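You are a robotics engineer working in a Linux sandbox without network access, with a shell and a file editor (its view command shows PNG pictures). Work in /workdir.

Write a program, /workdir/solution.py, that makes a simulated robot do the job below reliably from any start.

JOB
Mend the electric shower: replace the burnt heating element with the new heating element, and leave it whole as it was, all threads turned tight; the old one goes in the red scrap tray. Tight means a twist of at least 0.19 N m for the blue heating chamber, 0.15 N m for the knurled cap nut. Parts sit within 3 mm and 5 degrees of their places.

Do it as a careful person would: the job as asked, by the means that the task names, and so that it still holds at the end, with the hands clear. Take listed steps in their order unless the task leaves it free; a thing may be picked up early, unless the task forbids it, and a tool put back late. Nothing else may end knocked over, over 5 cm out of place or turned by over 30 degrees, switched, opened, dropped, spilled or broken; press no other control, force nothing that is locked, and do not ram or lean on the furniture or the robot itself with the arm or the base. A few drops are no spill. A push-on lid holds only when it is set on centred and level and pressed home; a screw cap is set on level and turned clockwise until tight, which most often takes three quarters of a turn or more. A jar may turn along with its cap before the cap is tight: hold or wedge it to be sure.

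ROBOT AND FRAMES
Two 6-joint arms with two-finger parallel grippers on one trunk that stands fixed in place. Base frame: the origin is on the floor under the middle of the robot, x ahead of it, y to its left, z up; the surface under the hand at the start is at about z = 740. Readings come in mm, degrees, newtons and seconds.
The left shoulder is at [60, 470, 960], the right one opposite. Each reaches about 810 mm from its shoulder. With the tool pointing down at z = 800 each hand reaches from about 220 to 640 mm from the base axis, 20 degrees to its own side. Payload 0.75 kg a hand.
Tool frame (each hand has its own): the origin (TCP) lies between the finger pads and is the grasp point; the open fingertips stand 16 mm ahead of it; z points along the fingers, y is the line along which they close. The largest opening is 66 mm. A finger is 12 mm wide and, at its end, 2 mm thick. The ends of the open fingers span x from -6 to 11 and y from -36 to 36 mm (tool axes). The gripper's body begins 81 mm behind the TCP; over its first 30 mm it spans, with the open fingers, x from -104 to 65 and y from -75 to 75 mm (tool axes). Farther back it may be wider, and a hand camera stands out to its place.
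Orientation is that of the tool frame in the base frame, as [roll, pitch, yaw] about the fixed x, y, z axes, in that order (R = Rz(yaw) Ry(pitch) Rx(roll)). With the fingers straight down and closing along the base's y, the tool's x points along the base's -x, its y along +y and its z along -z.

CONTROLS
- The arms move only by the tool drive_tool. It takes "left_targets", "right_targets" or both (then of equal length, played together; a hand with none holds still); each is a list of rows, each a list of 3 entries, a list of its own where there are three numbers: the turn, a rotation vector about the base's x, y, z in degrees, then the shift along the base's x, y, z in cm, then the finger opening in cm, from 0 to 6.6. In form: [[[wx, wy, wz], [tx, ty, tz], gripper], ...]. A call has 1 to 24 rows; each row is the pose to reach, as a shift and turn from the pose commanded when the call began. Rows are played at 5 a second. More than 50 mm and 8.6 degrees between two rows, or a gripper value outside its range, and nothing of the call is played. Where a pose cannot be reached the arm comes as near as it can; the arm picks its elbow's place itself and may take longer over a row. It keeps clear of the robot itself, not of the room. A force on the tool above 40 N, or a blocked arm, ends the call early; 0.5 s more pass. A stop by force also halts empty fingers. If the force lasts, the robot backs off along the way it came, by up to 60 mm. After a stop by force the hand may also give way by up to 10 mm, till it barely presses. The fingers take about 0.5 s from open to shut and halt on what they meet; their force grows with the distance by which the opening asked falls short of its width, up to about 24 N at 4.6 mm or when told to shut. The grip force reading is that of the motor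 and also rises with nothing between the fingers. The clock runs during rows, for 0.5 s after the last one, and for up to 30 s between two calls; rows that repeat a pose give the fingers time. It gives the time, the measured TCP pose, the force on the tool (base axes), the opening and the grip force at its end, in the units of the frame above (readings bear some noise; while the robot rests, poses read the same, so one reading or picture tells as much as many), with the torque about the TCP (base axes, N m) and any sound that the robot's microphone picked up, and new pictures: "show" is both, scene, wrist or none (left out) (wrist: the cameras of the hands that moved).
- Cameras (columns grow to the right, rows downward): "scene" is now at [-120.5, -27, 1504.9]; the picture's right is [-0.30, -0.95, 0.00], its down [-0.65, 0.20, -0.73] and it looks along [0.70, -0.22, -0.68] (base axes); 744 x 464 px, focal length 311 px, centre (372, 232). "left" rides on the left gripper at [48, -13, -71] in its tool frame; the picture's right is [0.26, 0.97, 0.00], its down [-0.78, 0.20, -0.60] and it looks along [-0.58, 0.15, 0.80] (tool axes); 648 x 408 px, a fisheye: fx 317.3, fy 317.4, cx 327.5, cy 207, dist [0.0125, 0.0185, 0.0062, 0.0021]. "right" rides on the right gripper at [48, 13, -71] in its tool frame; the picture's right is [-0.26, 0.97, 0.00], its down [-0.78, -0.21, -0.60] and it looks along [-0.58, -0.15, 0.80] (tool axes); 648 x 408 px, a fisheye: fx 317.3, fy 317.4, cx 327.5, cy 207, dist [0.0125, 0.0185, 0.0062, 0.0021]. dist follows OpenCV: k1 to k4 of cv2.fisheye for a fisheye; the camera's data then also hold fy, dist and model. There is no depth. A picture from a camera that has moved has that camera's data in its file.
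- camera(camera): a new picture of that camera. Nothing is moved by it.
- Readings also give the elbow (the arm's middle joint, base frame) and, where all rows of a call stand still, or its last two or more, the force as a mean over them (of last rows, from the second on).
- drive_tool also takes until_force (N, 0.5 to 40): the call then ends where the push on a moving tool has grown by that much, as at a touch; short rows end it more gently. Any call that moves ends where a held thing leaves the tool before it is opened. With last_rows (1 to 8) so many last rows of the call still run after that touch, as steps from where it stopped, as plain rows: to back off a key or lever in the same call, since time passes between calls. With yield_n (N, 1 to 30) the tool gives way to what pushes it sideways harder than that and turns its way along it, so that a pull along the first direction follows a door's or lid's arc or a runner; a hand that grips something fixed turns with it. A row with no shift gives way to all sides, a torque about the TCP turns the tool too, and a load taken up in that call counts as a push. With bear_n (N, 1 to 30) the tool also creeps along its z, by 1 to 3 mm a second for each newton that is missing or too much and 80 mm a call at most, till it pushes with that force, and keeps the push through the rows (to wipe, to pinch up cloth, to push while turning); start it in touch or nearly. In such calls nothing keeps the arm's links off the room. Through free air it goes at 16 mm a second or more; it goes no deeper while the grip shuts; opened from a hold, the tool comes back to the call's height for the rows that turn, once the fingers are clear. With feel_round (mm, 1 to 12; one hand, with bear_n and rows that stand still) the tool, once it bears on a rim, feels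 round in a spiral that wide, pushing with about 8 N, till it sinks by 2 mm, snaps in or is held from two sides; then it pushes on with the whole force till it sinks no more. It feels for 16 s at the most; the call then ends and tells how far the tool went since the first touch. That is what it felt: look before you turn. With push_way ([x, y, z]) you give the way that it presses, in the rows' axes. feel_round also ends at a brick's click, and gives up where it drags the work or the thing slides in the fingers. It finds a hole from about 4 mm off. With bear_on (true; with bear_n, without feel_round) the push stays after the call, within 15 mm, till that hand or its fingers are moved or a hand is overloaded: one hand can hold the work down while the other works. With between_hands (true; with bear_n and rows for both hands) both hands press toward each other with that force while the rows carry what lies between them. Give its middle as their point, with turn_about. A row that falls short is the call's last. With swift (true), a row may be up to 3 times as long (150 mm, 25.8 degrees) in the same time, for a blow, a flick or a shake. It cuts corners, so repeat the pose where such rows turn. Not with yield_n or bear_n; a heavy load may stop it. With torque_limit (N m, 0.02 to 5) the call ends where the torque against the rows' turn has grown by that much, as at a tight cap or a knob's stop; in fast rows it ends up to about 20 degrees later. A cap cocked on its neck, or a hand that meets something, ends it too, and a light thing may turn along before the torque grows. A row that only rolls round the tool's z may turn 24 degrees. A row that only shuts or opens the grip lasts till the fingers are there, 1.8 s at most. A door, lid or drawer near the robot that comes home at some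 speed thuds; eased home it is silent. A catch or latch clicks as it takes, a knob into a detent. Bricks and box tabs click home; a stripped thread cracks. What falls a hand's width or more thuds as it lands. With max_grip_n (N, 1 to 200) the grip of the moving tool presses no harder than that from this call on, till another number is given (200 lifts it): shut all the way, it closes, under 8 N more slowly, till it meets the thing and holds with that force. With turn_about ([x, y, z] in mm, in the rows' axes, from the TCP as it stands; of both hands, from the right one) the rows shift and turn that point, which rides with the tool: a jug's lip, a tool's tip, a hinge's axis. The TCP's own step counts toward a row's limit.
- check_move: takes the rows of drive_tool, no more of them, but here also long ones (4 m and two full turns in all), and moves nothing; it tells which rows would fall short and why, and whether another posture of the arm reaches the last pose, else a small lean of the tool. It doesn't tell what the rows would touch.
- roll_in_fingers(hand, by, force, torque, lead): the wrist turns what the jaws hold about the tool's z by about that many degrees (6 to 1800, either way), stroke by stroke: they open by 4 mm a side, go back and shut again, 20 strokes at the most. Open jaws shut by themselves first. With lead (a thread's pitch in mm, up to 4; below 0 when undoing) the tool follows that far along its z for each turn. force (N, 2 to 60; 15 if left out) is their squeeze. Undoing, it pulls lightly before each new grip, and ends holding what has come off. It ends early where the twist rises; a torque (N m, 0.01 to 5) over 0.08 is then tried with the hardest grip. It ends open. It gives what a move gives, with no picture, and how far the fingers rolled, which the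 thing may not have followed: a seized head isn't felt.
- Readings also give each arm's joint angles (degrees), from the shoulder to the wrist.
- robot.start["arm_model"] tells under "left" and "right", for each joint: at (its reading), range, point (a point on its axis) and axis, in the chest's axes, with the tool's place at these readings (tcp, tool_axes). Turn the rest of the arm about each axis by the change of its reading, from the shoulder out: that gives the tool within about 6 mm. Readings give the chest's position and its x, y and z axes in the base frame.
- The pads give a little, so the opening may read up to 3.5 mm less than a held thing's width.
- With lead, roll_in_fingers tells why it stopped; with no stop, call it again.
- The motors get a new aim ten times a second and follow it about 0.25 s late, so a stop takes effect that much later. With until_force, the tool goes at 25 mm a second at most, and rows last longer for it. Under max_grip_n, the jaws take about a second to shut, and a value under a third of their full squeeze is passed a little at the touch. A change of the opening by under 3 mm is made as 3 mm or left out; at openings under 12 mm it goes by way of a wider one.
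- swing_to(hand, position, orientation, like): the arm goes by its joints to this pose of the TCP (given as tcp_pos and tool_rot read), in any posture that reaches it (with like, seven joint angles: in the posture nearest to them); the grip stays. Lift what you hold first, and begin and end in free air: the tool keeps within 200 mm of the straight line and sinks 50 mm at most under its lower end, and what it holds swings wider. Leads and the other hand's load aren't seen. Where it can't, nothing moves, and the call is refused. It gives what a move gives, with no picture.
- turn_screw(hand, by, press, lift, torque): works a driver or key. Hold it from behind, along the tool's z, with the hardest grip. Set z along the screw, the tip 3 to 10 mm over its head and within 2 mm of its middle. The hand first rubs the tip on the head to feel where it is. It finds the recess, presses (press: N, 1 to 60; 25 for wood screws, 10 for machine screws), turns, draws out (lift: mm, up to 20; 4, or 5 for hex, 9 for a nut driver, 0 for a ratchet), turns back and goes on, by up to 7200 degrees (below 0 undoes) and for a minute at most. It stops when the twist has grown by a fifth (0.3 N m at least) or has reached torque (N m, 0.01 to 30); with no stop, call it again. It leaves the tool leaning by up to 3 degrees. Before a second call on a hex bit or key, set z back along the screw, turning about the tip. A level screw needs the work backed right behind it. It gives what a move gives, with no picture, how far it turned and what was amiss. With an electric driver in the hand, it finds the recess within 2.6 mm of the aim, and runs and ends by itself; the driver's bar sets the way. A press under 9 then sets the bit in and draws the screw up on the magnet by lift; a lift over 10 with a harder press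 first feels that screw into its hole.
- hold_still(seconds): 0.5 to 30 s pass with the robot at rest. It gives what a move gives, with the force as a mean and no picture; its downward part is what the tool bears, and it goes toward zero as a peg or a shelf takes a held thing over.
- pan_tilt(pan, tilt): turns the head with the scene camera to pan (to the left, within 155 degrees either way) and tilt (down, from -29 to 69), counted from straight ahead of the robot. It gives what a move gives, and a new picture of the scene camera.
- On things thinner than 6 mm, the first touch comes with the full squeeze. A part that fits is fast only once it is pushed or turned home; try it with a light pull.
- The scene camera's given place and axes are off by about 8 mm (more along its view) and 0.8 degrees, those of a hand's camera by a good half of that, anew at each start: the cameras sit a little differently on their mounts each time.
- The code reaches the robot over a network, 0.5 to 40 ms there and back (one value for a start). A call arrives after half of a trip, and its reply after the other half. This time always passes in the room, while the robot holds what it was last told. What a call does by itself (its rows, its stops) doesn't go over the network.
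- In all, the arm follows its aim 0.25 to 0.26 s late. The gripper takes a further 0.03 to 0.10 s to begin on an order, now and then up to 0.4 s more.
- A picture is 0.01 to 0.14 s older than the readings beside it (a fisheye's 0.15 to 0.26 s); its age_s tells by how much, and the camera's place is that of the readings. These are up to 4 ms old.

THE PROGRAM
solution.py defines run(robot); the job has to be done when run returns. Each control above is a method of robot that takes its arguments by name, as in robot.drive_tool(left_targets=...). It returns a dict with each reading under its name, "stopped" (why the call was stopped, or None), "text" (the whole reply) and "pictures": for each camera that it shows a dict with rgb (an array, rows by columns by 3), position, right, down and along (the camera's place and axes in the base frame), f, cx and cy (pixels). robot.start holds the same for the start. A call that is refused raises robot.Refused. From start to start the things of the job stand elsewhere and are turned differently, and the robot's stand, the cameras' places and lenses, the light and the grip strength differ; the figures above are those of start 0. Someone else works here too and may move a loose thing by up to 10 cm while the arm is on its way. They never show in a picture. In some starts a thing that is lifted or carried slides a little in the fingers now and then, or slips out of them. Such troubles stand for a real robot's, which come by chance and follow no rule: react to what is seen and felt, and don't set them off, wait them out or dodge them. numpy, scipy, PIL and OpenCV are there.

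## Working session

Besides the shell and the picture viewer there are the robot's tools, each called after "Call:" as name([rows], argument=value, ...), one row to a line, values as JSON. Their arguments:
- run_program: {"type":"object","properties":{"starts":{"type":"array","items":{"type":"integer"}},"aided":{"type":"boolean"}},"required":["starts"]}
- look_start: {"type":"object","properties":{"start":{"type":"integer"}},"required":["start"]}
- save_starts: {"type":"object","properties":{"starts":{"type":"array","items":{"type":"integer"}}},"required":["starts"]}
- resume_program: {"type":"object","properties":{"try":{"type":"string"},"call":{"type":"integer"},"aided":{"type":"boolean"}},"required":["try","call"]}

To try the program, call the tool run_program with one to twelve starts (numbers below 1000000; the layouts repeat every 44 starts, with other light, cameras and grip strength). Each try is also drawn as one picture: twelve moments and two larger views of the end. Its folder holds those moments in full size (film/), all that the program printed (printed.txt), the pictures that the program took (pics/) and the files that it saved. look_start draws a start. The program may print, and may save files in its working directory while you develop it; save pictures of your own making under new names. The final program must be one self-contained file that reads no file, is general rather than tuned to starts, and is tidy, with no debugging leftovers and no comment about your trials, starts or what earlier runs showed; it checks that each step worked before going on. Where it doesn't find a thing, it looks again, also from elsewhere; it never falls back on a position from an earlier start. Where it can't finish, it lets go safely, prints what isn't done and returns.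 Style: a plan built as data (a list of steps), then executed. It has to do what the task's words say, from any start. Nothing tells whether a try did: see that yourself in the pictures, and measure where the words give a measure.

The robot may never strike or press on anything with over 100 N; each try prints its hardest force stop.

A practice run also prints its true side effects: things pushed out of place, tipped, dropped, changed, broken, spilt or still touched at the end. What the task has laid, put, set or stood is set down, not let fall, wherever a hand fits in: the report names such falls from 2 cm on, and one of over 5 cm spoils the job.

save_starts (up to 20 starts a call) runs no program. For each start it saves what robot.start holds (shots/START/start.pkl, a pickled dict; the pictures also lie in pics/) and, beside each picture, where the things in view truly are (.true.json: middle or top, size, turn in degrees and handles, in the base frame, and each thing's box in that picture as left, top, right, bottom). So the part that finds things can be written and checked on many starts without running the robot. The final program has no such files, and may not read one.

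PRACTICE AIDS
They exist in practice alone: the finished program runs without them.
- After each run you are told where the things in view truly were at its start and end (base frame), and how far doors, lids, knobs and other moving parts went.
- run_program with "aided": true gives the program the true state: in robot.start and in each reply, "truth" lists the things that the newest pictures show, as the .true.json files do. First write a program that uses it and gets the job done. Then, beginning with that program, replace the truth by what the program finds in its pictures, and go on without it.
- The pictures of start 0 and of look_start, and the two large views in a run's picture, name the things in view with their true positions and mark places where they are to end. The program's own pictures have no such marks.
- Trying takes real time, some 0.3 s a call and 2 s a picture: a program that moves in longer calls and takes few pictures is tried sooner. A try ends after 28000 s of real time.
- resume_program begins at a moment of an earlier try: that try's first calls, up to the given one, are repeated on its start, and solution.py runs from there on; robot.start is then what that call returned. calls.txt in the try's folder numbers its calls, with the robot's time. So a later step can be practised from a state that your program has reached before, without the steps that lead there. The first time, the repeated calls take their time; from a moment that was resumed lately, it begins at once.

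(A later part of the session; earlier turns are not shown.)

```bash
cd /workdir && cat src/c_plate.py src/d_shapes.py src/e_bench.py
```

```text
# ---------------------------------------------------------------- the spray plate's holes

BENCH = 740.0
RINGS = ((29.0, 18), (37.0, 24), (45.0, 30))
HOLES = np.array([[radius * np.sin(a), radius * np.cos(a), (45 - radius) * 0.023]
                  for radius, count in RINGS for a in np.arange(count) * 2 * np.pi / count])
HOLES_HIGH = 845.0


def dark_dots(rgb):
    """Middles of small dark spots on a light ground."""
    grey = cv2.GaussianBlur(rgb.astype(np.float32).mean(2), (0, 0), 0.8)
    ground = cv2.morphologyEx(grey, cv2.MORPH_CLOSE, cv2.getStructuringElement(cv2.MORPH_ELLIPSE, (11, 11)))
    depth = (ground - grey) / np.maximum(ground, 30)
    labels, _ = ndimage.label(depth > 0.07)
    dots = []
    for number, box in enumerate(ndimage.find_objects(labels), 1):
        spot = labels[box] == number
        if max(spot.shape) > 12 or spot.sum() < max(3, 0.5 * spot.size):
            continue
        weight = (depth[box] - 0.07) * spot
        if weight.max() > 0.04 and ground[box].mean() > 90:
            row, column = ndimage.center_of_mass(weight)
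            dots.append((box[1].start + column, box[0].start + row))
    return np.array(dots).reshape(-1, 2)


def find_plate(view, near, reach):
    """Pose of the plate's holes (turn known up to 60 degrees) within reach of a place, or None."""
    dots = dark_dots(view.rgb)
    flat = view.on_level(dots, near[2])[:, :2] - near[:2]
    half = int(reach) + 56
    inside = (np.abs(flat) < half - 1).all(1)
    dots, flat = dots[inside], flat[inside]
    if len(dots) < 20:
        return None
    votes = np.zeros((2 * half + 1,) * 2, np.float32)
    np.add.at(votes, tuple(np.round(flat + half).astype(int).T), 1)
    radii = np.hypot(*np.mgrid[-56:57, -56:57])
    guesses = []
    for scale in (0.88, 0.92, 0.96, 1.0, 1.04, 1.08, 1.12):
        rings = sum(np.exp(-((radii - radius * scale) / 1.4) ** 2) for radius, _ in RINGS)
        score = cv2.filter2D(votes, -1, (rings - 0.3 * (radii < 54 * scale)).astype(np.float32),
                             borderType=cv2.BORDER_CONSTANT)
        guesses.append((score.max(), scale, np.array(np.unravel_index(score.argmax(), score.shape)) - half))
    tree, eye = cKDTree(HOLES[:, :2]), view.pose[:3, 3]
    for _, scale, middle in sorted(guesses, key=lambda guess: -guess[0])[:3]:
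        local = (flat - middle) / scale
        angle = max(np.arange(-30, 30), key=lambda a: np.exp(-(tree.query(local @ rot_z(a)[:2, :2])[0] / 2) ** 2).sum())
        distance, index = tree.query(local @ rot_z(angle)[:2, :2])
        good = distance < 2.8
        pose = frame(rot_z(angle), eye + (near + np.r_[middle, 0] - eye) / scale)
        for limit in (4.0, 2.5, 1.2, 0.8):
            if good.sum() < 18:
                break
            misfit = lambda six: (view.pixels(carry(pose @ frame_of(six), HOLES[index[good]])) - dots[good]).ravel()
            pose = pose @ frame_of(least_squares(misfit, np.zeros(6), loss="soft_l1", f_scale=limit / 3).x)
            distance, index = cKDTree(view.pixels(carry(pose, HOLES))).query(dots)
            good = distance < limit
        if good.sum() >= 24 and np.median(distance[good]) < 0.35:
            return pose
    return None


def calibrate(arm, sightings, resting, spread):
    """Fit joint offsets and camera mount to (view, a mark in the camera's frame) pairs.

    The mark's height and slope are those of `resting`; gives its fitted pose."""
    def mark(values):
        return frame(rot_z(values[14]) @ resting[:3, :3], resting[:3, 3] + np.r_[values[12:14], 0])

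    def misfit(values):
        mount = frame_of(values[6:12]) @ arm.given_mount
        misses = [gap(mark(values), forward(arm.hand, view.joints + values[:6]) @ mount @ seen) / spread
                  for view, seen in sightings]
        return np.r_[np.ravel(misses), values[:6] / [0.5, 0.5, 0.5, 3, 2, 2], values[6:9] / 6, values[9:12] / 0.5]

    fit = least_squares(misfit, np.zeros(15), loss="soft_l1", f_scale=2.0)
    arm.offsets, arm.mount, arm.calibrated = fit.x[:6], frame_of(fit.x[6:12]) @ arm.given_mount, True
    print("cal", arm.hand, fit.x, np.abs(fit.fun[:-12]).reshape(-1, 6).max(0), len(sightings))  # DEBUG
    return mark(fit.x)


# ---------------------------------------------------------------- shapes and their outlines

# A shape is a stack of layers over its foot: (radius or half length, half width or 0 if round, from, to).
BASE = ((75.0, 75.0, 0.0, 14.0), (53.0, 0, 14.0, 34.0), (59.5, 0, 40.0, 80.0))
HOLLOW = ((51.0, 0, 60.0, 200.0),)
ELEMENT = ((14.1, 8.1, 0.0, 11.0), (7.0, 0, 11.0, 35.0), (8.9, 0, 35.0, 46.0))
CHAMBER = ((27.6, 0, 0.0, 53.0), (4.8, 0, 53.0, 80.3))
PLATE = ((60.0, 0, 0.0, 18.0), (47.0, 0, 18.0, 25.0), (21.8, 0, 25.0, 37.0))
NUT = ((18.0, 0, 0.0, 19.0),)
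NUT_RIM = ((16.1, 0, 17.0, 17.0),)
TRAY = ((60.0, 42.5, 0.0, 24.0),)
TRAY_RIM = ((59.5, 42.0, 24.0, 24.0),)
TRAY_FLOOR = 4.0


def distance_to(shape, points):
    """Lower bound of the distance from points (in its frame) to a shape; below 0 inside."""
    x, y, z = np.moveaxis(points, -1, 0)
    round_ = np.hypot(x, y)
    return np.min([np.maximum(np.maximum(np.abs(x) - a, np.abs(y) - b) if b else round_ - a,
                              np.maximum(low - z, z - high)) for a, b, low, high in shape], axis=0)


def rims(shape, count=12):
    """Points round both ends of each layer of a shape."""
    angles = (np.arange(count) + 0.5) * 2 * np.pi / count
    circle = np.c_[np.cos(angles), np.sin(angles)]
    square = np.clip(1.5 * circle, -1, 1)
    return np.array([np.c_[square * [a, b] if b else circle * a, np.full(count, height)]
                     for a, b, low, high in shape for height in (low, high)]).reshape(-1, 3)


def within_fingers(points, width):
    x, y, back = points[..., 0], np.abs(points[..., 1]) - width / 2, FINGER_END + 1 - points[..., 2]
    low, high, thick = finger_section(back)
    return (back > 0) & (y > 0.5) & (y < thick + 1) & (x > low - 1) & (x < high + 2)


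def outline(shape, view, pose, spacing=1.3):
    """Points and directions (in the part's frame) of the edges that a view shows of a part."""
    eye = carry(inv(pose), view.pose[:3, 3])
    points, ways = [], []

    def add_line(start, end):
        count = max(2, int(norm(np.subtract(end, start)) / spacing))
        points.append(np.linspace(start, end, count + 2)[1:-1])
        ways.append(np.tile(unit(np.subtract(end, start)), (count, 1)))

    for a, b, low, high in shape:
        if b:
            corners = [(a, b), (-a, b), (-a, -b), (a, -b)]
            for corner, following in zip(corners, corners[1:] + corners[:1]):
                for height in {low, high}:
                    add_line((*corner, height), (*following, height))
        else:
            angles = np.linspace(0, 2 * np.pi, int(min(6.5 * a / spacing, 90)), endpoint=False)
            for height in {low, high}:
                points.append(np.c_[a * np.cos(angles), a * np.sin(angles), np.full(len(angles), height)])
                ways.append(np.c_[-np.sin(angles), np.cos(angles), 0 * angles])
            spread = np.degrees(np.arccos(min(1.0, a / max(norm(eye[:2]), 1e-6))))
            corners = [a * level(heading(eye) + side * spread)[:2] for side in (-1, 1) if spread]
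        for corner in corners if high > low else ():
            add_line((*corner, low), (*corner, high))
    points, ways = np.concatenate(points), np.concatenate(ways)
    sight = (eye - points) / norm(eye - points, axis=1, keepdims=True)
    along = points[:, None] + sight[:, None] * np.geomspace(0.5, 140, 40)[:, None]
    hidden = (distance_to(shape, along) < -0.08).any(1)
    if view.tool is not None:
        lengths = np.linspace(20, 112, 36)[:, None]
        along = eye - sight[:, None] * np.minimum(lengths, norm(eye - points, axis=1)[:, None, None])
        hidden |= within_fingers(carry(inv(view.tool) @ pose, along), view.width).any(1)
    shown = ~hidden & view.shows(view.pixels(carry(pose, points)), 6)
    return points[shown], ways[shown]


def drawn(view, pose, points, ways):
    """Pixels of edge points, and the direction across the edge at each."""
    pixels = view.pixels(carry(pose, points))
    along = view.pixels(carry(pose, points + 0.3 * ways)) - pixels
    return pixels, along[:, ::-1] * [1, -1] / (norm(along, axis=1, keepdims=True) + 1e-9)


def search_outline(view, shape, guesses, reach, step=1.5):
    """Slide each guessed pose over its level to where its outline lies best on edges; the best come first."""
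    blur = max(0.3, 0.6 * step * view.focal[0] / norm(guesses[0][:3, 3] - view.pose[:3, 3]))
    smooth = cv2.GaussianBlur(view.tones, (0, 0), blur)
    by_row, by_column = (2.5 * np.hypot(blur, 0.8) * change for change in np.gradient(smooth, axis=(0, 1)))
    steps = np.arange(-reach, reach + 0.01, step)
    shifts = np.array([(x, y, 0) for x in steps for y in steps if np.hypot(x, y) <= reach + step / 2])
    results = []
    for pose in guesses:
        points, ways = outline(shape, view, pose, 2 * step)
        if len(points) < 10:
            continue
        across = drawn(view, pose, points, ways)[1].astype(np.float32)[:, :, None]
        pixels = view.pixels(carry(pose, points) + shifts[:, None])
        right, down = sample(by_column, pixels), sample(by_row, pixels)
        crossing = norm(right * across[:, 0] + down * across[:, 1], axis=-1)
        running = norm(down * across[:, 0] - right * across[:, 1], axis=-1)
        score = (np.sqrt(np.clip(crossing - running, 0, 0.6)) * view.shows(pixels)).mean(1)
        results.append((score.max(), shifted(pose, shifts[score.argmax()])))
    return [pose for _, pose in sorted(results, key=lambda result: -result[0])]


def fit_outline(view, shape, pose, play, reaches=(7, 4, 2.5, 2)):
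    """Move a part's pose, by about `play` along and about each base axis, onto the edges of a picture.

    Gives the share of the outline that lies on an edge, and the pose."""
    middle, six = carry(pose, [0, 0, shape[-1][3] * 0.7]), np.zeros(6)
    play = np.maximum(play, 1e-3)

    def moved(values):
        return frame(turn(values[3:]) @ pose[:3, :3], middle + values[:3] + turn(values[3:]) @ (pose[:3, 3] - middle))

    for reach in reaches:
        points, ways = outline(shape, view, moved(six))
        if len(points) < 20:
            return 0.0, pose
        pixels, across = drawn(view, moved(six), points, ways)
        steps = np.arange(-reach, reach + 0.01, 0.25)
        places = pixels[:, None] + across[:, None] * steps[:, None]
        change = sample(view.tones, places + 0.6 * across[:, None]) - sample(view.tones, places - 0.6 * across[:, None])
        strength = norm(change, axis=-1)
        peaks = strength * (strength == ndimage.maximum_filter1d(strength, 5, axis=1))
        peaks[:, [0, -1]] = 0
        best = (np.sqrt(peaks) * np.exp(-(steps / reach) ** 2)).argmax(1)
        found, weight = places[np.arange(len(best)), best], np.minimum(peaks[np.arange(len(best)), best] / 0.12, 1)

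        def misses(values):
            return ((view.pixels(carry(moved(values), points)) - found) * across).sum(1)

        def misfit(scaled):
            miss = misses(scaled * play)
            return np.r_[weight * miss / np.sqrt(1 + (miss / (0.3 * reach)) ** 2), 2 * scaled]

        six = least_squares(misfit, six / play, max_nfev=15).x * play
    return float(np.mean((np.abs(misses(six)) < 1.0) & (weight > 0.3))), moved(six)


# ---------------------------------------------------------------- the bench, as the head camera shows it

CELL = 2.0
CORNER = np.array([120.0, -600.0])
CELLS = CORNER + CELL * np.moveaxis(np.mgrid[:380, :650], 0, -1)
PLATFORM = ((187.0, 800.0, 0.0, 900.0),)
PLATFORM_SEEN = ((172.0, 800.0, 880.0, 890.0),)
RED = np.array([1.0, -1.7, 0.7], np.float32)


def on_cells(height):
    return np.dstack([CELLS, np.full(CELLS.shape[:2], height)])


def plan_view(view, height):
    """A picture's tones laid out on a level, and where it shows that level at all."""
    pixels = view.pixels(on_cells(height))
    return sample(view.tones, pixels), view.shows(pixels)


def cell_of(points):
    index = np.round((np.asarray(points)[..., :2] - CORNER) / CELL).astype(int)
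    return tuple(np.moveaxis(np.clip(index, 0, np.array(CELLS.shape[:2]) - 1), -1, 0))


def depth_of(mask):
    """How far each cell lies inside a mask."""
    return CELL * np.minimum(cv2.distanceTransform(mask.astype(np.uint8), cv2.DIST_L2, 5), 999)


def mean_over(image, inner, outer, shift=(0, 0)):
    """Mean of a plan view over a ring round each cell."""
    half = int(outer / CELL) + 1
    radii = CELL * np.hypot(*np.mgrid[-half:half + 1, -half:half + 1])
    ring = ((radii >= inner) & (radii <= outer)).astype(np.float32)
    means = cv2.filter2D(image.astype(np.float32), -1, ring / ring.sum())
    return np.roll(means, np.round(-np.array(shift) / CELL).astype(int), (0, 1))


def peaks_of(score, least, apart):
    """Places of the local maxima of a plan view, the highest first."""
    tops = (score == ndimage.maximum_filter(score, int(apart / CELL))) & (score > least)
    return CELLS[tops][np.argsort(-score[tops])]


def find_shower(view):
    """Pose of the shower's board: a light plate over a dark base, on a square board."""
    light, shown = plan_view(view, HOLES_HIGH - 3)
    light, low = light.mean(2), plan_view(view, BENCH + 22)[0].mean(2)
    plate = mean_over(light, 25, 52)
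    spread = np.sqrt(np.maximum(mean_over(light ** 2, 25, 52) - plate ** 2, 0))
    base = np.mean([mean_over(low, 0, 3, 53 * level(angle)[:2]) for angle in range(150, 211, 15)], axis=0)
    within_reach = (norm(CELLS - shoulder("left")[:2], axis=2) < 660) & (CELLS[..., 0] > 220) & (depth_of(shown) > 70)
    score = (plate - 0.5 * base - 2 * spread - 0.5 * mean_over(light, 66, 78)) * within_reach
    shape = BASE + ((60.0, 0, 81.0, 99.0),)
    fits = [fit_outline(view, shape, search_outline(view, shape, [frame(rot_z(yaw), np.r_[place, BENCH])
                                                                  for yaw in range(0, 90, 6)], 12, 2.5)[0],
                        [4, 4, 0, 0, 0, 4], (2.5, 2, 1.5)) for place in peaks_of(score, 0.1, 80)[:3]]
    quality, pose = max(fits, key=lambda fit: fit[0], default=(0, None))
    print("shower", [(round(q, 2), p[:2, 3], round(float(score[cell_of(p[:, 3])]), 2)) for q, p in fits])  # DEBUG
    return pose if quality > 0.5 else None


def is_red(tones):
    return (tones @ RED > 0.17) & (tones[..., 0] - tones[..., 1] > 0.24)


def find_tray(view):
    """Pose of the red tray, or None. Black (the robot) counts neither for it nor against it."""
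    tones, shown = plan_view(view, BENCH + 14)
    known = shown & (tones.mean(2) > 4.25)
    red = is_red(tones) & shown
    votes = np.where(red, 1.0, -1.0 * known).astype(np.float32)
    offsets = CELL * np.moveaxis(np.mgrid[-45:46, -45:46], 0, -1)
    best = (-1.0, None)
    for yaw in range(0, 180, 5):
        outside = (np.abs(offsets @ rot_z(yaw)[:2, :2]) - TRAY[0][:2]).max(-1)
        inside, round_ = (outside < 0).astype(np.float32), ((outside > 3) & (outside < 12)).astype(np.float32)
        score = (cv2.filter2D(votes, -1, inside) - cv2.filter2D(red.astype(np.float32), -1, round_)) / inside.sum()
        if score.max() > best[0]:
            best = (score.max(), frame(rot_z(yaw), np.r_[CELLS.reshape(-1, 2)[score.argmax()], BENCH]))
    print("tray", round(float(best[0]), 2), best[1][:2, 3], heading(best[1][:, 0]))  # DEBUG
    if best[0] < 0.3:
        return None
    guesses = [best[1] @ frame(rot_z(yaw)) for yaw in (0, -3, 3, -6, 6)]
    return search_outline(view, TRAY_RIM, guesses, 16, 2)[0]


class Thing:
    def __init__(self, name, shape, pose=None, hollow=None):
        self.name, self.shape, self.pose, self.hollow = name, shape, pose, hollow

    def distance(self, points):
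        local = (points - self.pose[:3, 3]) @ self.pose[:3, :3]
        outside = distance_to(self.shape, local)
        return np.maximum(outside, -distance_to(self.hollow, local)) if self.hollow else outside

    def shadow(self, view):
        """The cells of the bench that it hides from a camera."""
        mask, eye = np.zeros(CELLS.shape[:2], np.uint8), view.pose[:3, 3]
        for layer in self.shape:
            rays = carry(self.pose, rims([layer], 24)) - eye
            corners = (eye + rays * (BENCH - eye[2]) / rays[:, 2:])[:, :2]
            cv2.fillConvexPoly(mask, cv2.convexHull(np.round((corners - CORNER) / CELL).astype(np.int32)[:, ::-1]), 1)
        return mask > 0


class Bench:
    """Known things with their shapes, and a map of what is bare bench and what may stand on the rest."""

    def __init__(self, things):
        self.things = things + [Thing("platform", PLATFORM, np.eye(4))]
        self.bare = self.odd = self.hidden = self.tones = None
        self.heights = np.zeros(CELLS.shape[:2])

    def standing(self, but=()):
        return [thing for thing in self.things if thing.pose is not None and thing not in but]

    def read(self, view):
        """Sort the cells into bare, hidden by known things, and odd; odd ones get a cautious height."""
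        tones, shown = plan_view(view, BENCH)
        things = np.any([thing.shadow(view) for thing in self.standing()[:-1]], axis=0)
        away = depth_of(~things)
        self.hidden = (away < 7) | Thing("", PLATFORM_SEEN, np.eye(4)).shadow(view)
        near = (away > 10) & (away < 40) & shown & ~self.hidden
        near &= tones @ RED > np.percentile(tones[near] @ RED, 30)
        self.tones = tones = tones - np.median(tones[near], axis=0)
        light = tones.mean(2)
        edge = norm(np.hypot(*np.gradient(tones, axis=(0, 1))), axis=2) > 0.075
        plain = ((np.abs(tones @ RED) < 0.045) & (np.abs(tones[..., 1] - tones[..., 2]) < 0.07)
                 & (light > -0.7) & (light < 0.35) & ~edge & shown & ~self.hidden)
        labels, count = ndimage.label(~plain & ~self.hidden)
        area, edges = (np.bincount(labels.ravel(), weights) * CELL ** 2 for weights in (None, edge.ravel()))
        plain |= ((area < 5000) & (edges < 300))[labels] & (labels > 0)
        labels, count = ndimage.label(depth_of(plain) > 3)
        touching = np.bincount(labels[near], minlength=count + 1) > 30
        self.bare = depth_of(~(touching[labels] & (labels > 0))) < 5
        self.odd = ~self.bare & ~self.hidden
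        self.heights = self.heights_of(depth_of(depth_of(self.odd) <= 3) < 5, self.bare | things, view.pose[:3, 3])

    def heights_of(self, solid, bench, eye):
        """A thing on the bench is no taller than the patch that it hides from the camera allows."""
        def seen_at(height):
            return cell_of(eye[:2] + (CELLS - eye[:2]) * (eye[2] - BENCH) / (eye[2] - BENCH - height))

        rising = solid & np.any([bench[seen_at(-depth)] for depth in np.geomspace(10, 1000, 20)], axis=0)
        heights = 15.0 * rising
        for height in range(10, 261, 10):
            rising = rising & solid[seen_at(height)]
            heights += 10 * rising
        least = solid * np.minimum(15 + 1.5 * depth_of(~self.bare), 55)
        return np.max([heights, least, ndimage.maximum_filter(heights, 13) - 80], axis=0)

    def room(self, points, but=()):
        """Distance from each point to the nearest thing."""
        height = self.heights[cell_of(points)]
        return np.min([np.where(height > 0, 0.7 * (points[:, 2] - BENCH - height), 99)]
                      + [thing.distance(points) for thing in self.standing(but)], 0)

    def forget(self, place, radius):
        """An odd patch has turned out to be a known thing."""
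        self.heights[norm(CELLS - place[:2], axis=2) < radius] = 0

    def spots(self, radius, near, but):
        """Free places for a thing of this radius, each with a cost: roomy ones near a place come cheap."""
        places = on_cells(BENCH)[::9, ::9][self.bare[::9, ::9]]
        room = np.min([depth_of(self.bare)[cell_of(places)]]
                      + [self.room(places + height * UP, but) for height in (5, 50)], axis=0) - radius
        costs = norm(places - near, axis=1) / 15 + 0.7 * np.maximum(0, 40 - room)
        return list(zip(costs[room > 8], places[room > 8]))

    def patches(self, radius, tone, near):
        """Places of odd patches of about this size, the likeliest by tone and nearness first."""
        amount = mean_over(self.odd, 0, radius)
        places = peaks_of(amount - mean_over(self.odd, radius + 4, radius + 12), 0.15, 2 * radius)
        tones = mean_over(self.tones * self.odd[..., None], 0, radius)[cell_of(places)] / amount[cell_of(places)][:, None]
        costs = (norm((tones - tone) * [1, 1, 1], axis=1) + 4 * np.abs((tones - tone) @ RED)
                 + norm(places - near[:2], axis=1) / 500 + 1 - mean_over(self.bare, radius + 6, radius + 20)[cell_of(places)])
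        print("patches", [(p, round(float(c), 2), t) for c, p, t in sorted(zip(costs, places, tones), key=lambda x: x[0])[:3]])  # DEBUG
        return [np.r_[place, BENCH] for place in places[np.argsort(costs)]]
```

```bash
cd /workdir && cat src/f_parts.py src/g_hands.py
```

```text
# ---------------------------------------------------------------- the parts and the ways to grip them

# The tool's pose is given in the part's frame. A low grip is taken with the finger ends on the bench.
Grip = namedtuple("Grip", "cost tool opening width low")


class Part(Thing):
    """A part of the shower. Heights count from its foot; `seat` is that foot's height over the bench.

    Coming down, it meets its counterpart `meets` over the seat; `tone` is its colour against the bench's."""

    rests = (np.eye(3),)
    yaws = (0,)
    off_centre = 0.0
    mark, spread = frame(place=(0, 0, 20.0)), (0.7, 0.7, 1.2, 3, 3, 1.5)
    pitch = turns = 0

    def __init__(self, name, shape, seat, meets, grip, width, tone, edges=None):
        super().__init__(name, shape)
        self.seat, self.meets, self.grip, self.width, self.tone = seat, meets, grip, width, np.array(tone)
        self.edges, self.length = edges or shape, shape[-1][3]
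        self.radius = max(np.hypot(a, b) for a, b, _, _ in shape)
        self.bulk = np.vstack([rims(shape), rims(shape, 6) * [0.5, 0.5, 1]])
        self.fitted, self.hold, self.last_seen = False, None, None

    @property
    def upright(self):
        return self.pose[2, 2] > 0.9

    def middle(self, pose=None):
        return carry(self.pose if pose is None else pose, [0, 0, self.length / 2])

    def rested(self, axes, place):
        """Its pose with these axes when it rests on a level, its middle over a place on that level."""
        foot = place - axes[:, 2] * self.length / 2
        return frame(axes, np.r_[foot[:2], place[2] - (rims(self.shape, 24) @ axes[2]).min()])

    def swung(self, yaw):
        """Its pose, turned about the vertical through its middle."""
        return frame(rot_z(yaw), self.middle() - rot_z(yaw) @ self.middle()) @ self.pose

    def rest_poses(self, place):
        return [self.rested(rot_z(yaw) @ axes, place) for axes in self.rests
                for yaw in (self.yaws if axes[2, 2] > 0.9 else range(0, 360, 12))]

    def sight(self, view, guesses, reach, play):
        """The pose near one of the guesses that a view bears out, or None."""
        near = search_outline(view, self.edges, guesses, reach) if reach else guesses
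        fits = [fit_outline(view, self.edges, pose, play) + (pose,) for pose in near[:4]]
        quality, pose, guess = max(fits, key=lambda fit: fit[0], default=(0, None, None))
        print("   sight", self.name, [round(fit[0], 2) for fit in fits], desc(pose))  # DEBUG
        return (pose, guess) if quality > 0.42 else (None, None)

    def sight_at_rest(self, view, guesses, reach, tilt):
        """The same for a part that rests: its attitude is that of the guess, turned about the vertical."""
        pose, guess = self.sight(view, guesses, reach, [3, 3, 1 + 2 * tilt, tilt, tilt, 8])
        if pose is None:
            return None
        axes = rot_z(turn_of(pose[:3, :3] @ guess[:3, :3].T)[2]) @ guess[:3, :3]
        return frame(axes, self.middle(pose) - axes[:, 2] * self.length / 2)

    def top_grips(self, leans=(0,)):
        return [Grip(0.35 * lean + 3 * self.off_centre * abs(level(yaw)[0]),
                     aim([0, 0, self.grip], yaw, lean) @ frame(place=(-self.off_centre, 0, 0)),
                     min(self.width + 20, OPEN), self.width, False) for lean in leans for yaw in range(0, 360, 15)]

    def low_grip(self, cost, at, opening, width, lean, side=0, roll=0, swing=0):
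        """Grip of the lying part at a point of its axis, the tool leaning toward its foot unless swung round."""
        yaw, point = heading(-self.pose[:, 2]) + swing, carry(self.pose, [0, 0, at])
        axes = turn(side * level(yaw)) @ aim(point, yaw, lean, roll)[:3, :3]
        tool = frame(axes, point - 2.5 * axes[:, 0])
        sunk = carry(self.pose, self.bulk)[:, 2].min() - carry(tool, hand_points(opening)[:8, :3])[:, 2].min()
        return Grip(cost + 0.8 * abs(side), inv(self.pose) @ shifted(tool, axes[:, 2] * sunk / axes[2, 2]), opening, width, True)


class Screwed(Part):
    def __init__(self, *details, pitch, turns, tight, **more):
        super().__init__(*details, **more)
        self.pitch, self.turns, self.tight = pitch, turns, tight


class Plate(Part):
    mark, spread = frame(place=(0, 0, 24.0)), (0.3, 0.3, 0.3, 0.15, 0.15, 0.1)

    def sight(self, view, guesses, reach, play):
        """The plate is known by its holes, which repeat every 60 degrees."""
        guess = guesses[0]
        holes = find_plate(view, (guess @ self.mark)[:3, 3], reach + 10)
        if holes is None:
            return None, None
        yaw = heading(guess[:, 0]) - heading(holes[:, 0])
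        print("   sight", self.name, desc(holes @ frame(rot_z(yaw - wrap(yaw, 60))) @ inv(self.mark)))  # DEBUG
        return holes @ frame(rot_z(yaw - wrap(yaw, 60))) @ inv(self.mark), guess


class Element(Part):
    rests = (rot_y(88.7) @ rot_z(90), np.eye(3), rot_y(96.4))
    yaws = range(0, 180, 12)
    off_centre = 2.0

    def flat_grips(self):
        """Across the coil, or end to end."""
        leans = [(lean, roll) for lean in (0, -15, 15, -30, 30, -40, 40) for roll in (0, 180)]
        return ([self.low_grip(0.3 * abs(lean) + (36 - opening) / 2, 27 + 0.14 * abs(lean), opening, 16, lean, side, roll)
                 for lean, roll in leans for side in (0, -12, 12) for opening in (36.0, 26.0)]
                + [self.low_grip(0.3 * abs(lean) + 10, 23, OPEN, 45, lean, 0, roll, 90) for lean, roll in leans])

    def slanted_grips(self):
        """At the knob and half way round, so that the other half stands the element up."""
        return [self.low_grip(0.4 * (45 - lean), 40.5, 38.0, 17, lean) for lean in (45, 41)]


# ---------------------------------------------------------------- finding, taking and setting down

# A way to move a part: by which arm and grips, to which (cost, pose) goals, and what each goal costs later on.
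Route = namedtuple("Route", "cost arm grips goals later", defaults=(None,))
HOVER = 30.0


class Hands:
    """Both arms at the bench, with what is known of the things on it."""

    def __init__(self, robot, parts):
        self.robot = robot
        self.left, self.right = self.arms = Arm(robot, "left"), Arm(robot, "right")
        self.base, self.tray = Thing("shower", BASE, hollow=HOLLOW), Thing("tray", TRAY)
        self.bench = Bench([self.base, self.tray] + parts)
        self.scene_shift = np.zeros(3)

    # ---- planning

    def room(self, arm, joints, opening, but=()):
        """Least spare room round the hand, and least height of the hand over the bench (finger ends aside)."""
        points, needs = arm.body(joints, opening)
        return (self.bench.room(points, but) - needs).min(), (points[24:, 2] - needs[24:]).min() - BENCH

    def rate(self, arm, tool, opening, but=(), back=HOVER * UP):
        """Cost of going to a pose by way of a hover; infinite if either cannot be had."""
        postures = [arm.solve(pose) for pose in (tool, shifted(tool, back))]
        if any(joints is None or strain(joints) == np.inf for joints in postures):
            return np.inf
        room, height = self.room(arm, postures[0], opening, but)
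        if min(room, height) >= 0:
            room = min(room, self.room(arm, postures[1], opening, but)[0])
        return np.inf if min(room, height) < 0 else strain(postures[0]) + 2 * max(0, 10 - room) + max(0, 10 - height)

    def rate_grip(self, arm, part, pose, grip):
        tool = pose @ grip.tool
        return grip.cost + self.rate(arm, tool, grip.opening, [part], -HOVER * tool[:3, 2])

    def best_goal(self, route, part, hold, opening):
        """The cheapest goal of a route for a part that is held so; (infinity, None) if there is none."""
        best, but = (np.inf, None), [part, self.tray] if route.later == self.in_tray else [part]
        for cost, pose in sorted(route.goals, key=lambda goal: goal[0]):
            if cost + 10 > best[0]:
                break
            cost += self.rate(route.arm, pose @ inv(hold), opening, but)
            if cost < best[0] and route.later:
                cost += route.later(pose)
            if cost < best[0]:
                best = (cost, pose)
        return best

    def in_tray(self, pose):
        return 0.0

    def choose(self, part, routes):
        """The cheapest route and grip by which a part gets from where it is to a goal, or (None, None)."""
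        best = (np.inf, None, None)
        for route in routes:
            least, failed = min((cost for cost, _ in route.goals), default=np.inf), set()
            for cost, grip in sorted(((route.cost + self.rate_grip(route.arm, part, part.pose, grip), grip)
                                      for grip in route.grips), key=lambda option: option[0]):
                attitude = tuple(np.round((route.goals[0][1] @ grip.tool)[2, :3], 1)) if route.goals else ()
                if cost + 8 >= best[0] or least == np.inf:
                    break
                if attitude in failed:
                    continue
                cost += self.best_goal(route, part, inv(grip.tool), grip.opening)[0] - least
                if len(route.goals) > 2:
                    failed.add(attitude)
                if cost < best[0]:
                    best = (cost, route, grip)
        print("   choose", part.name, round(best[0], 1), best[1] and (best[1].arm.hand, best[1].cost, desc(part.pose @ best[2].tool), best[2].opening))  # DEBUG
        return best[1:]

    def placings(self, part, axes, spots=None):
        """Goals that rest a part in an attitude on free spots, turned any way."""
        if spots is None:
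            spots = self.bench.spots(part.radius if axes[2, 2] > 0.9 else part.length / 2 + 5, self.base.pose[:3, 3], [part])
        poses = [part.rested(rot_z(yaw) @ axes, np.zeros(3)) for yaw in range(0, 360, 20)]
        return [(cost, shifted(pose, spot)) for cost, spot in spots for pose in poses]

    def cheapest_grip(self, arm, part, grips):
        """Tells for a goal what taking the part up from there would cost."""
        return lambda pose: min(self.rate_grip(arm, part, pose, grip) for grip in grips)

    # ---- moving

    def check(self, arm):
        """Raise Trouble if the last move was stopped or the hand has lost its load."""
        stopped, part = arm.stopped, arm.load
        if stopped:
            arm.relax()
        if part and arm.width < 6:
            part.last_seen, arm.load = arm.pose[:3, 3], None
            raise Trouble(f"the {part.name} slipped from the fingers")
        if stopped:
            raise Trouble(f"the {arm.hand} arm was {stopped}")

    def travel(self, arm, goal):
        """Go up as far as needed to clear everything, across, and down to a pose."""
        end = arm.solve(goal)
        if end is None:
            raise Trouble(f"the {arm.hand} arm cannot reach {goal[:3, 3].round()}")

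        def clear(joints):
            room = self.room(arm, joints, arm.width // 6 * 6 + 6)[0]
            points = carry(arm.pose_at(joints), hand_points(OPEN)[:8, :3])
            if arm.load:
                points = np.vstack([points, carry(arm.pose_at(joints) @ arm.load.hold, arm.load.bulk)])
                room = min(room, self.bench.room(points[8:]).min())
            return min(room, points[:, 2].min() - BENCH) > 16

        for height in np.arange(min(arm.pose[2, 3], goal[2, 3]), 1100, 20):
            up, down = arm.upward(arm.joints, height), arm.upward(end, height)[::-1]
            across = arm.across(up[-1], down[0])
            if all(map(clear, np.linspace(up[-1], down[0], 2 * len(across)))):
                break
        arm.follow((up + across[1:] + down[1:])[1:])
        self.check(arm)
        if norm(gap(arm.pose, goal)[:3]) > 4:
            arm.move(goal)
            self.check(arm)
        if norm(gap(arm.pose, goal)[:3]) > 10:
            raise Trouble(f"the {arm.hand} arm is held up on its way")

    def park(self, arm):
        pose = arm.facing(shoulder(arm.hand) + [260, 0, 120])
        if norm(gap(arm.pose, pose)[:3]) > 20:
            self.travel(arm, pose)

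    def reach_out(self, arm, goal):
        self.park(self.right if arm is self.left else self.left)
        self.travel(arm, goal)

    # ---- looking

    def scene(self, reply):
        view = View(reply["pictures"]["scene"])
        view.pose = shifted(view.given, self.scene_shift)
        keep(view)  # DEBUG
        return view

    def survey(self):
        """With both arms out of the way, find the tray anew and map the bench."""
        for arm in self.arms:
            self.park(arm)
        view = self.scene(self.robot.camera(camera="scene"))
        self.tray.pose = find_tray(view)
        self.bench.read(view)

    def view_of(self, place, but=()):
        """Bring a hand's camera near a place, with a clear line of sight; gives the arm and its picture."""
        options = []
        for arm, lean, roll in product(self.arms, (0, 15, 30, 45), range(-135, 136, 45)):
            tool = arm.facing(place, roll, lean) @ frame(place=(25, 0, -95))
            cost = self.rate(arm, tool, OPEN, back=0 * UP) + 0.3 * lean + 15 * (arm is self.right)
            if cost < np.inf:
                sight_line = np.linspace(place + 5 * UP, (tool @ arm.mount)[:3, 3], 12)[3:]
                cost += 3 * max(0, 20 - self.bench.room(sight_line, but).min())
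                options.append((cost + norm(turn_of(tool[:3, :3].T @ arm.pose[:3, :3])) / 30, arm, tool))
        if not options:
            return None, None
        _, arm, tool = min(options, key=lambda option: option[0])
        self.reach_out(arm, tool)
        arm.grip(OPEN)
        return arm, arm.look()

    def look_for(self, part, place, reach):
        """Look closely at a place; if the part rests there, note its pose."""
        arm, view = self.view_of(place + 8 * UP, [part])
        if arm is not None:
            part.pose = part.sight_at_rest(view, part.rest_poses(place), reach + 18 * (not arm.calibrated),
                                           1 if arm.calibrated else 3)
        return view if part.pose is not None else None

    def find(self, part):
        """Find a loose part: at the patches that the head camera shows, then where things hide the bench from it."""
        self.survey()
        near = self.base.pose[:3, 3] if part.last_seen is None else part.last_seen
        radius = max(part.radius, part.length / 2)
        for place in self.bench.patches(radius, part.tone, near)[:3]:
            if self.look_for(part, place, 18):
                self.bench.forget(place, radius + 16)
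                return
        hidden = on_cells(BENCH)[::25, ::25][(self.bench.hidden & (depth_of(~self.bench.bare) < 70))[::25, ::25]]
        for place in sorted(hidden[self.bench.room(hidden + 5 * UP) > 3], key=lambda place: norm(place - near))[:6]:
            if self.look_for(part, place, 36):
                return
        raise Trouble(f"the {part.name} is nowhere to be seen")

    def calibrate_on(self, arm, part):
        """Look at a resting part from several sides, and fit the errors of the arm and its camera to that."""
        sightings, resting = [], part.pose @ part.mark
        for height, roll, lean, side in ((95, 0, 0, 0), (80, -75, 0, 0), (80, 0, 0, 18), (80, 0, 15, 0), (80, 0, 0, -18),
                                         (80, 75, 0, 0), (70, 0, 0, 0), (120, 0, 25, 0), (120, 50, 0, 0), (120, -50, 0, 0)):
            tool = arm.facing(resting[:3, 3] + height * UP, roll, lean)
            tool[:3, :3] = turn(side * level(heading(tool[:3, 3] - shoulder(arm.hand)))) @ tool[:3, :3]
            tool = arm.within_reach(tool)
            if len(sightings) < 7 and self.rate(arm, tool, OPEN, back=0 * UP) < np.inf:
                self.reach_out(arm, tool)
                view = arm.look()
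                pose = part.sight(view, [resting @ inv(part.mark)], 24 if sightings else 36, [3, 3, 7, 3, 3, 8])[0]
                if pose is not None:
                    sightings.append((view, inv(view.pose) @ pose @ part.mark))
                if pose is not None and len(sightings) == 1:
                    seen = gap(resting, pose @ part.mark)
                    resting = frame(rot_z(seen[5]) @ resting[:3, :3], resting[:3, 3] + seen[:3] * [1, 1, 0])
        if len(sightings) < 4:
            raise Trouble(f"the {part.name} cannot be made out")
        part.pose = calibrate(arm, sightings, resting, part.spread) @ inv(part.mark)

    def measure_hold(self, arm):
        """See how the part lies in the fingers now; tells whether it could be seen."""
        part, view = arm.load, arm.look()
        self.check(arm)
        guess = arm.pose @ part.hold
        pose = part.sight(view, [guess], 0, [2, 2, 2, 3, 3, 4])[0]
        if pose is None:
            pads = np.array([2.5, 0, 7])
            slid = [raised(arm.pose @ frame(rot_y(angle), pads - rot_y(angle) @ pads) @ part.hold, -drop)
                    for drop in (0, -3, 3, 6, 9) for angle in range(-90, 91, 6) if drop == 0 or abs(angle) < 20]
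            pose = part.sight(view, slid, 6, [2, 2, 2, 3, 3, 4])[0]
        if pose is not None:
            print("   hold changed by", six_of(inv(arm.pose) @ pose @ inv(part.hold)))  # DEBUG
            part.hold = inv(arm.pose) @ pose
        return pose is not None

    # ---- taking and setting down

    def shut_on(self, arm, part, width):
        if abs(arm.grip(0) - width) > 5:
            raise Trouble(f"the fingers missed the {part.name}")

    def take_hold(self, arm, part):
        """The part has come loose and now goes with the hand."""
        part.hold, part.pose, part.fitted, arm.load = inv(arm.pose) @ part.pose, None, False, part

    def close_in(self, arm, part, grip):
        """Bring the open fingers round a part, looking at it again on the way, and shut them."""
        def tool(back=0.0):
            return arm.within_reach(part.pose @ grip.tool @ frame(place=(0, 0, -back)))

        planned = part.middle()
        self.reach_out(arm, tool(HOVER))
        pose = part.sight_at_rest(arm.look(), [part.swung(yaw) for yaw in (0, -8, 8)[:len(part.yaws)]], 21, 1)
        if pose is None and not part.fitted:
            part.last_seen, part.pose = part.middle(), None
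            raise Trouble(f"the {part.name} is not where it was")
        if pose is not None:
            part.pose = pose
        if norm(part.middle() - planned) > 4 and self.rate_grip(arm, part, part.pose, grip) == np.inf:
            raise Trouble(f"the {part.name} needs another grip")
        arm.grip(grip.opening)
        if grip.low:
            arm.move(raised(tool(), 10), step=12)
            arm.settle(raised(tool(), 10), 1.5, 3, 2)
            if not arm.lower(tool(), 1, 14) or arm.pose[2, 3] > tool()[2, 3] + 8:
                raise Trouble(f"the fingers did not get down beside the {part.name}")
        else:
            arm.move(tool(), step=5, until_force=12)
            self.check(arm)
            arm.settle(tool())
        self.shut_on(arm, part, grip.width)
        part.pose = shifted(part.pose, arm.pose[:3, 1] * (arm.pose[:3, 1] @ (arm.pose[:3, 3] - tool()[:3, 3])))
        if grip.low:
            part.pose = raised(part.pose, arm.pose[2, 3] - tool()[2, 3])
        st(arm, "   gripped")  # DEBUG

    def let_go(self, arm, opening, pose):
        part, arm.load = arm.load, None
        arm.relax()
        arm.grip(opening)
        part.pose = pose

    def set_down(self, route, part, opening):
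        """Carry the held part to the best goal of a route, lower it till it rests, and let go."""
        arm = route.arm
        for _ in range(3):
            goal = self.best_goal(route, part, part.hold, opening)[1]
            if goal is None:
                attitude = max(part.rests, key=lambda axes: abs(axes[2] @ (arm.pose @ part.hold)[2, :3]))
                route = Route(0, arm, (), self.placings(part, attitude))
                goal = self.best_goal(route, part, part.hold, opening)[1]
            if goal is None:
                raise Trouble(f"there is no room for the {part.name}")
            self.reach_out(arm, raised(goal @ inv(part.hold), HOVER))
            if route.later == self.in_tray:
                self.check_tray()
            planned = part.hold
            self.measure_hold(arm)
            if arm.solve(raised(goal @ inv(part.hold), 12)) is None or norm(gap(planned, part.hold)[3:]) < 8:
                break
        tool = goal @ inv(part.hold)
        if arm.solve(tool) is None or arm.solve(raised(tool, 12)) is None:
            tool = goal @ inv(planned)
        arm.move(raised(tool, 12), step=12)
        self.check(arm)
        landed = arm.lower(tool, 1, 16)
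        st(arm, f"   set down {tool[:3, 3]}")  # DEBUG
        if not landed or arm.pose[2, 3] > tool[2, 3] + 10 or arm.width < 6:
            self.check(arm)
            raise Trouble(f"the {part.name} did not come to rest")
        self.let_go(arm, opening, shifted(goal, (arm.pose[:3, 3] - tool[:3, 3]) * [1, 1, 0]))
        arm.move(arm.within_reach(raised(tool, HOVER + 5)), step=12)
        self.check(arm)

    def check_tray(self):
        """Make sure that no bench shows where the tray is thought to stand."""
        view = self.scene(self.robot.camera(camera="scene"))
        floor = carry(self.tray.pose, [(x, y, 14) for x in range(-48, 49, 8) for y in range(-30, 31, 6)])
        tones = sample(view.tones, view.pixels(floor))
        other = np.mean(~is_red(tones) & (tones.mean(1) > 4.6))
        print("   tray check", other, np.mean(is_red(tones)))  # DEBUG
        if other > 0.12:
            self.tray.pose = None
            raise Trouble("the tray is not where it was")
```

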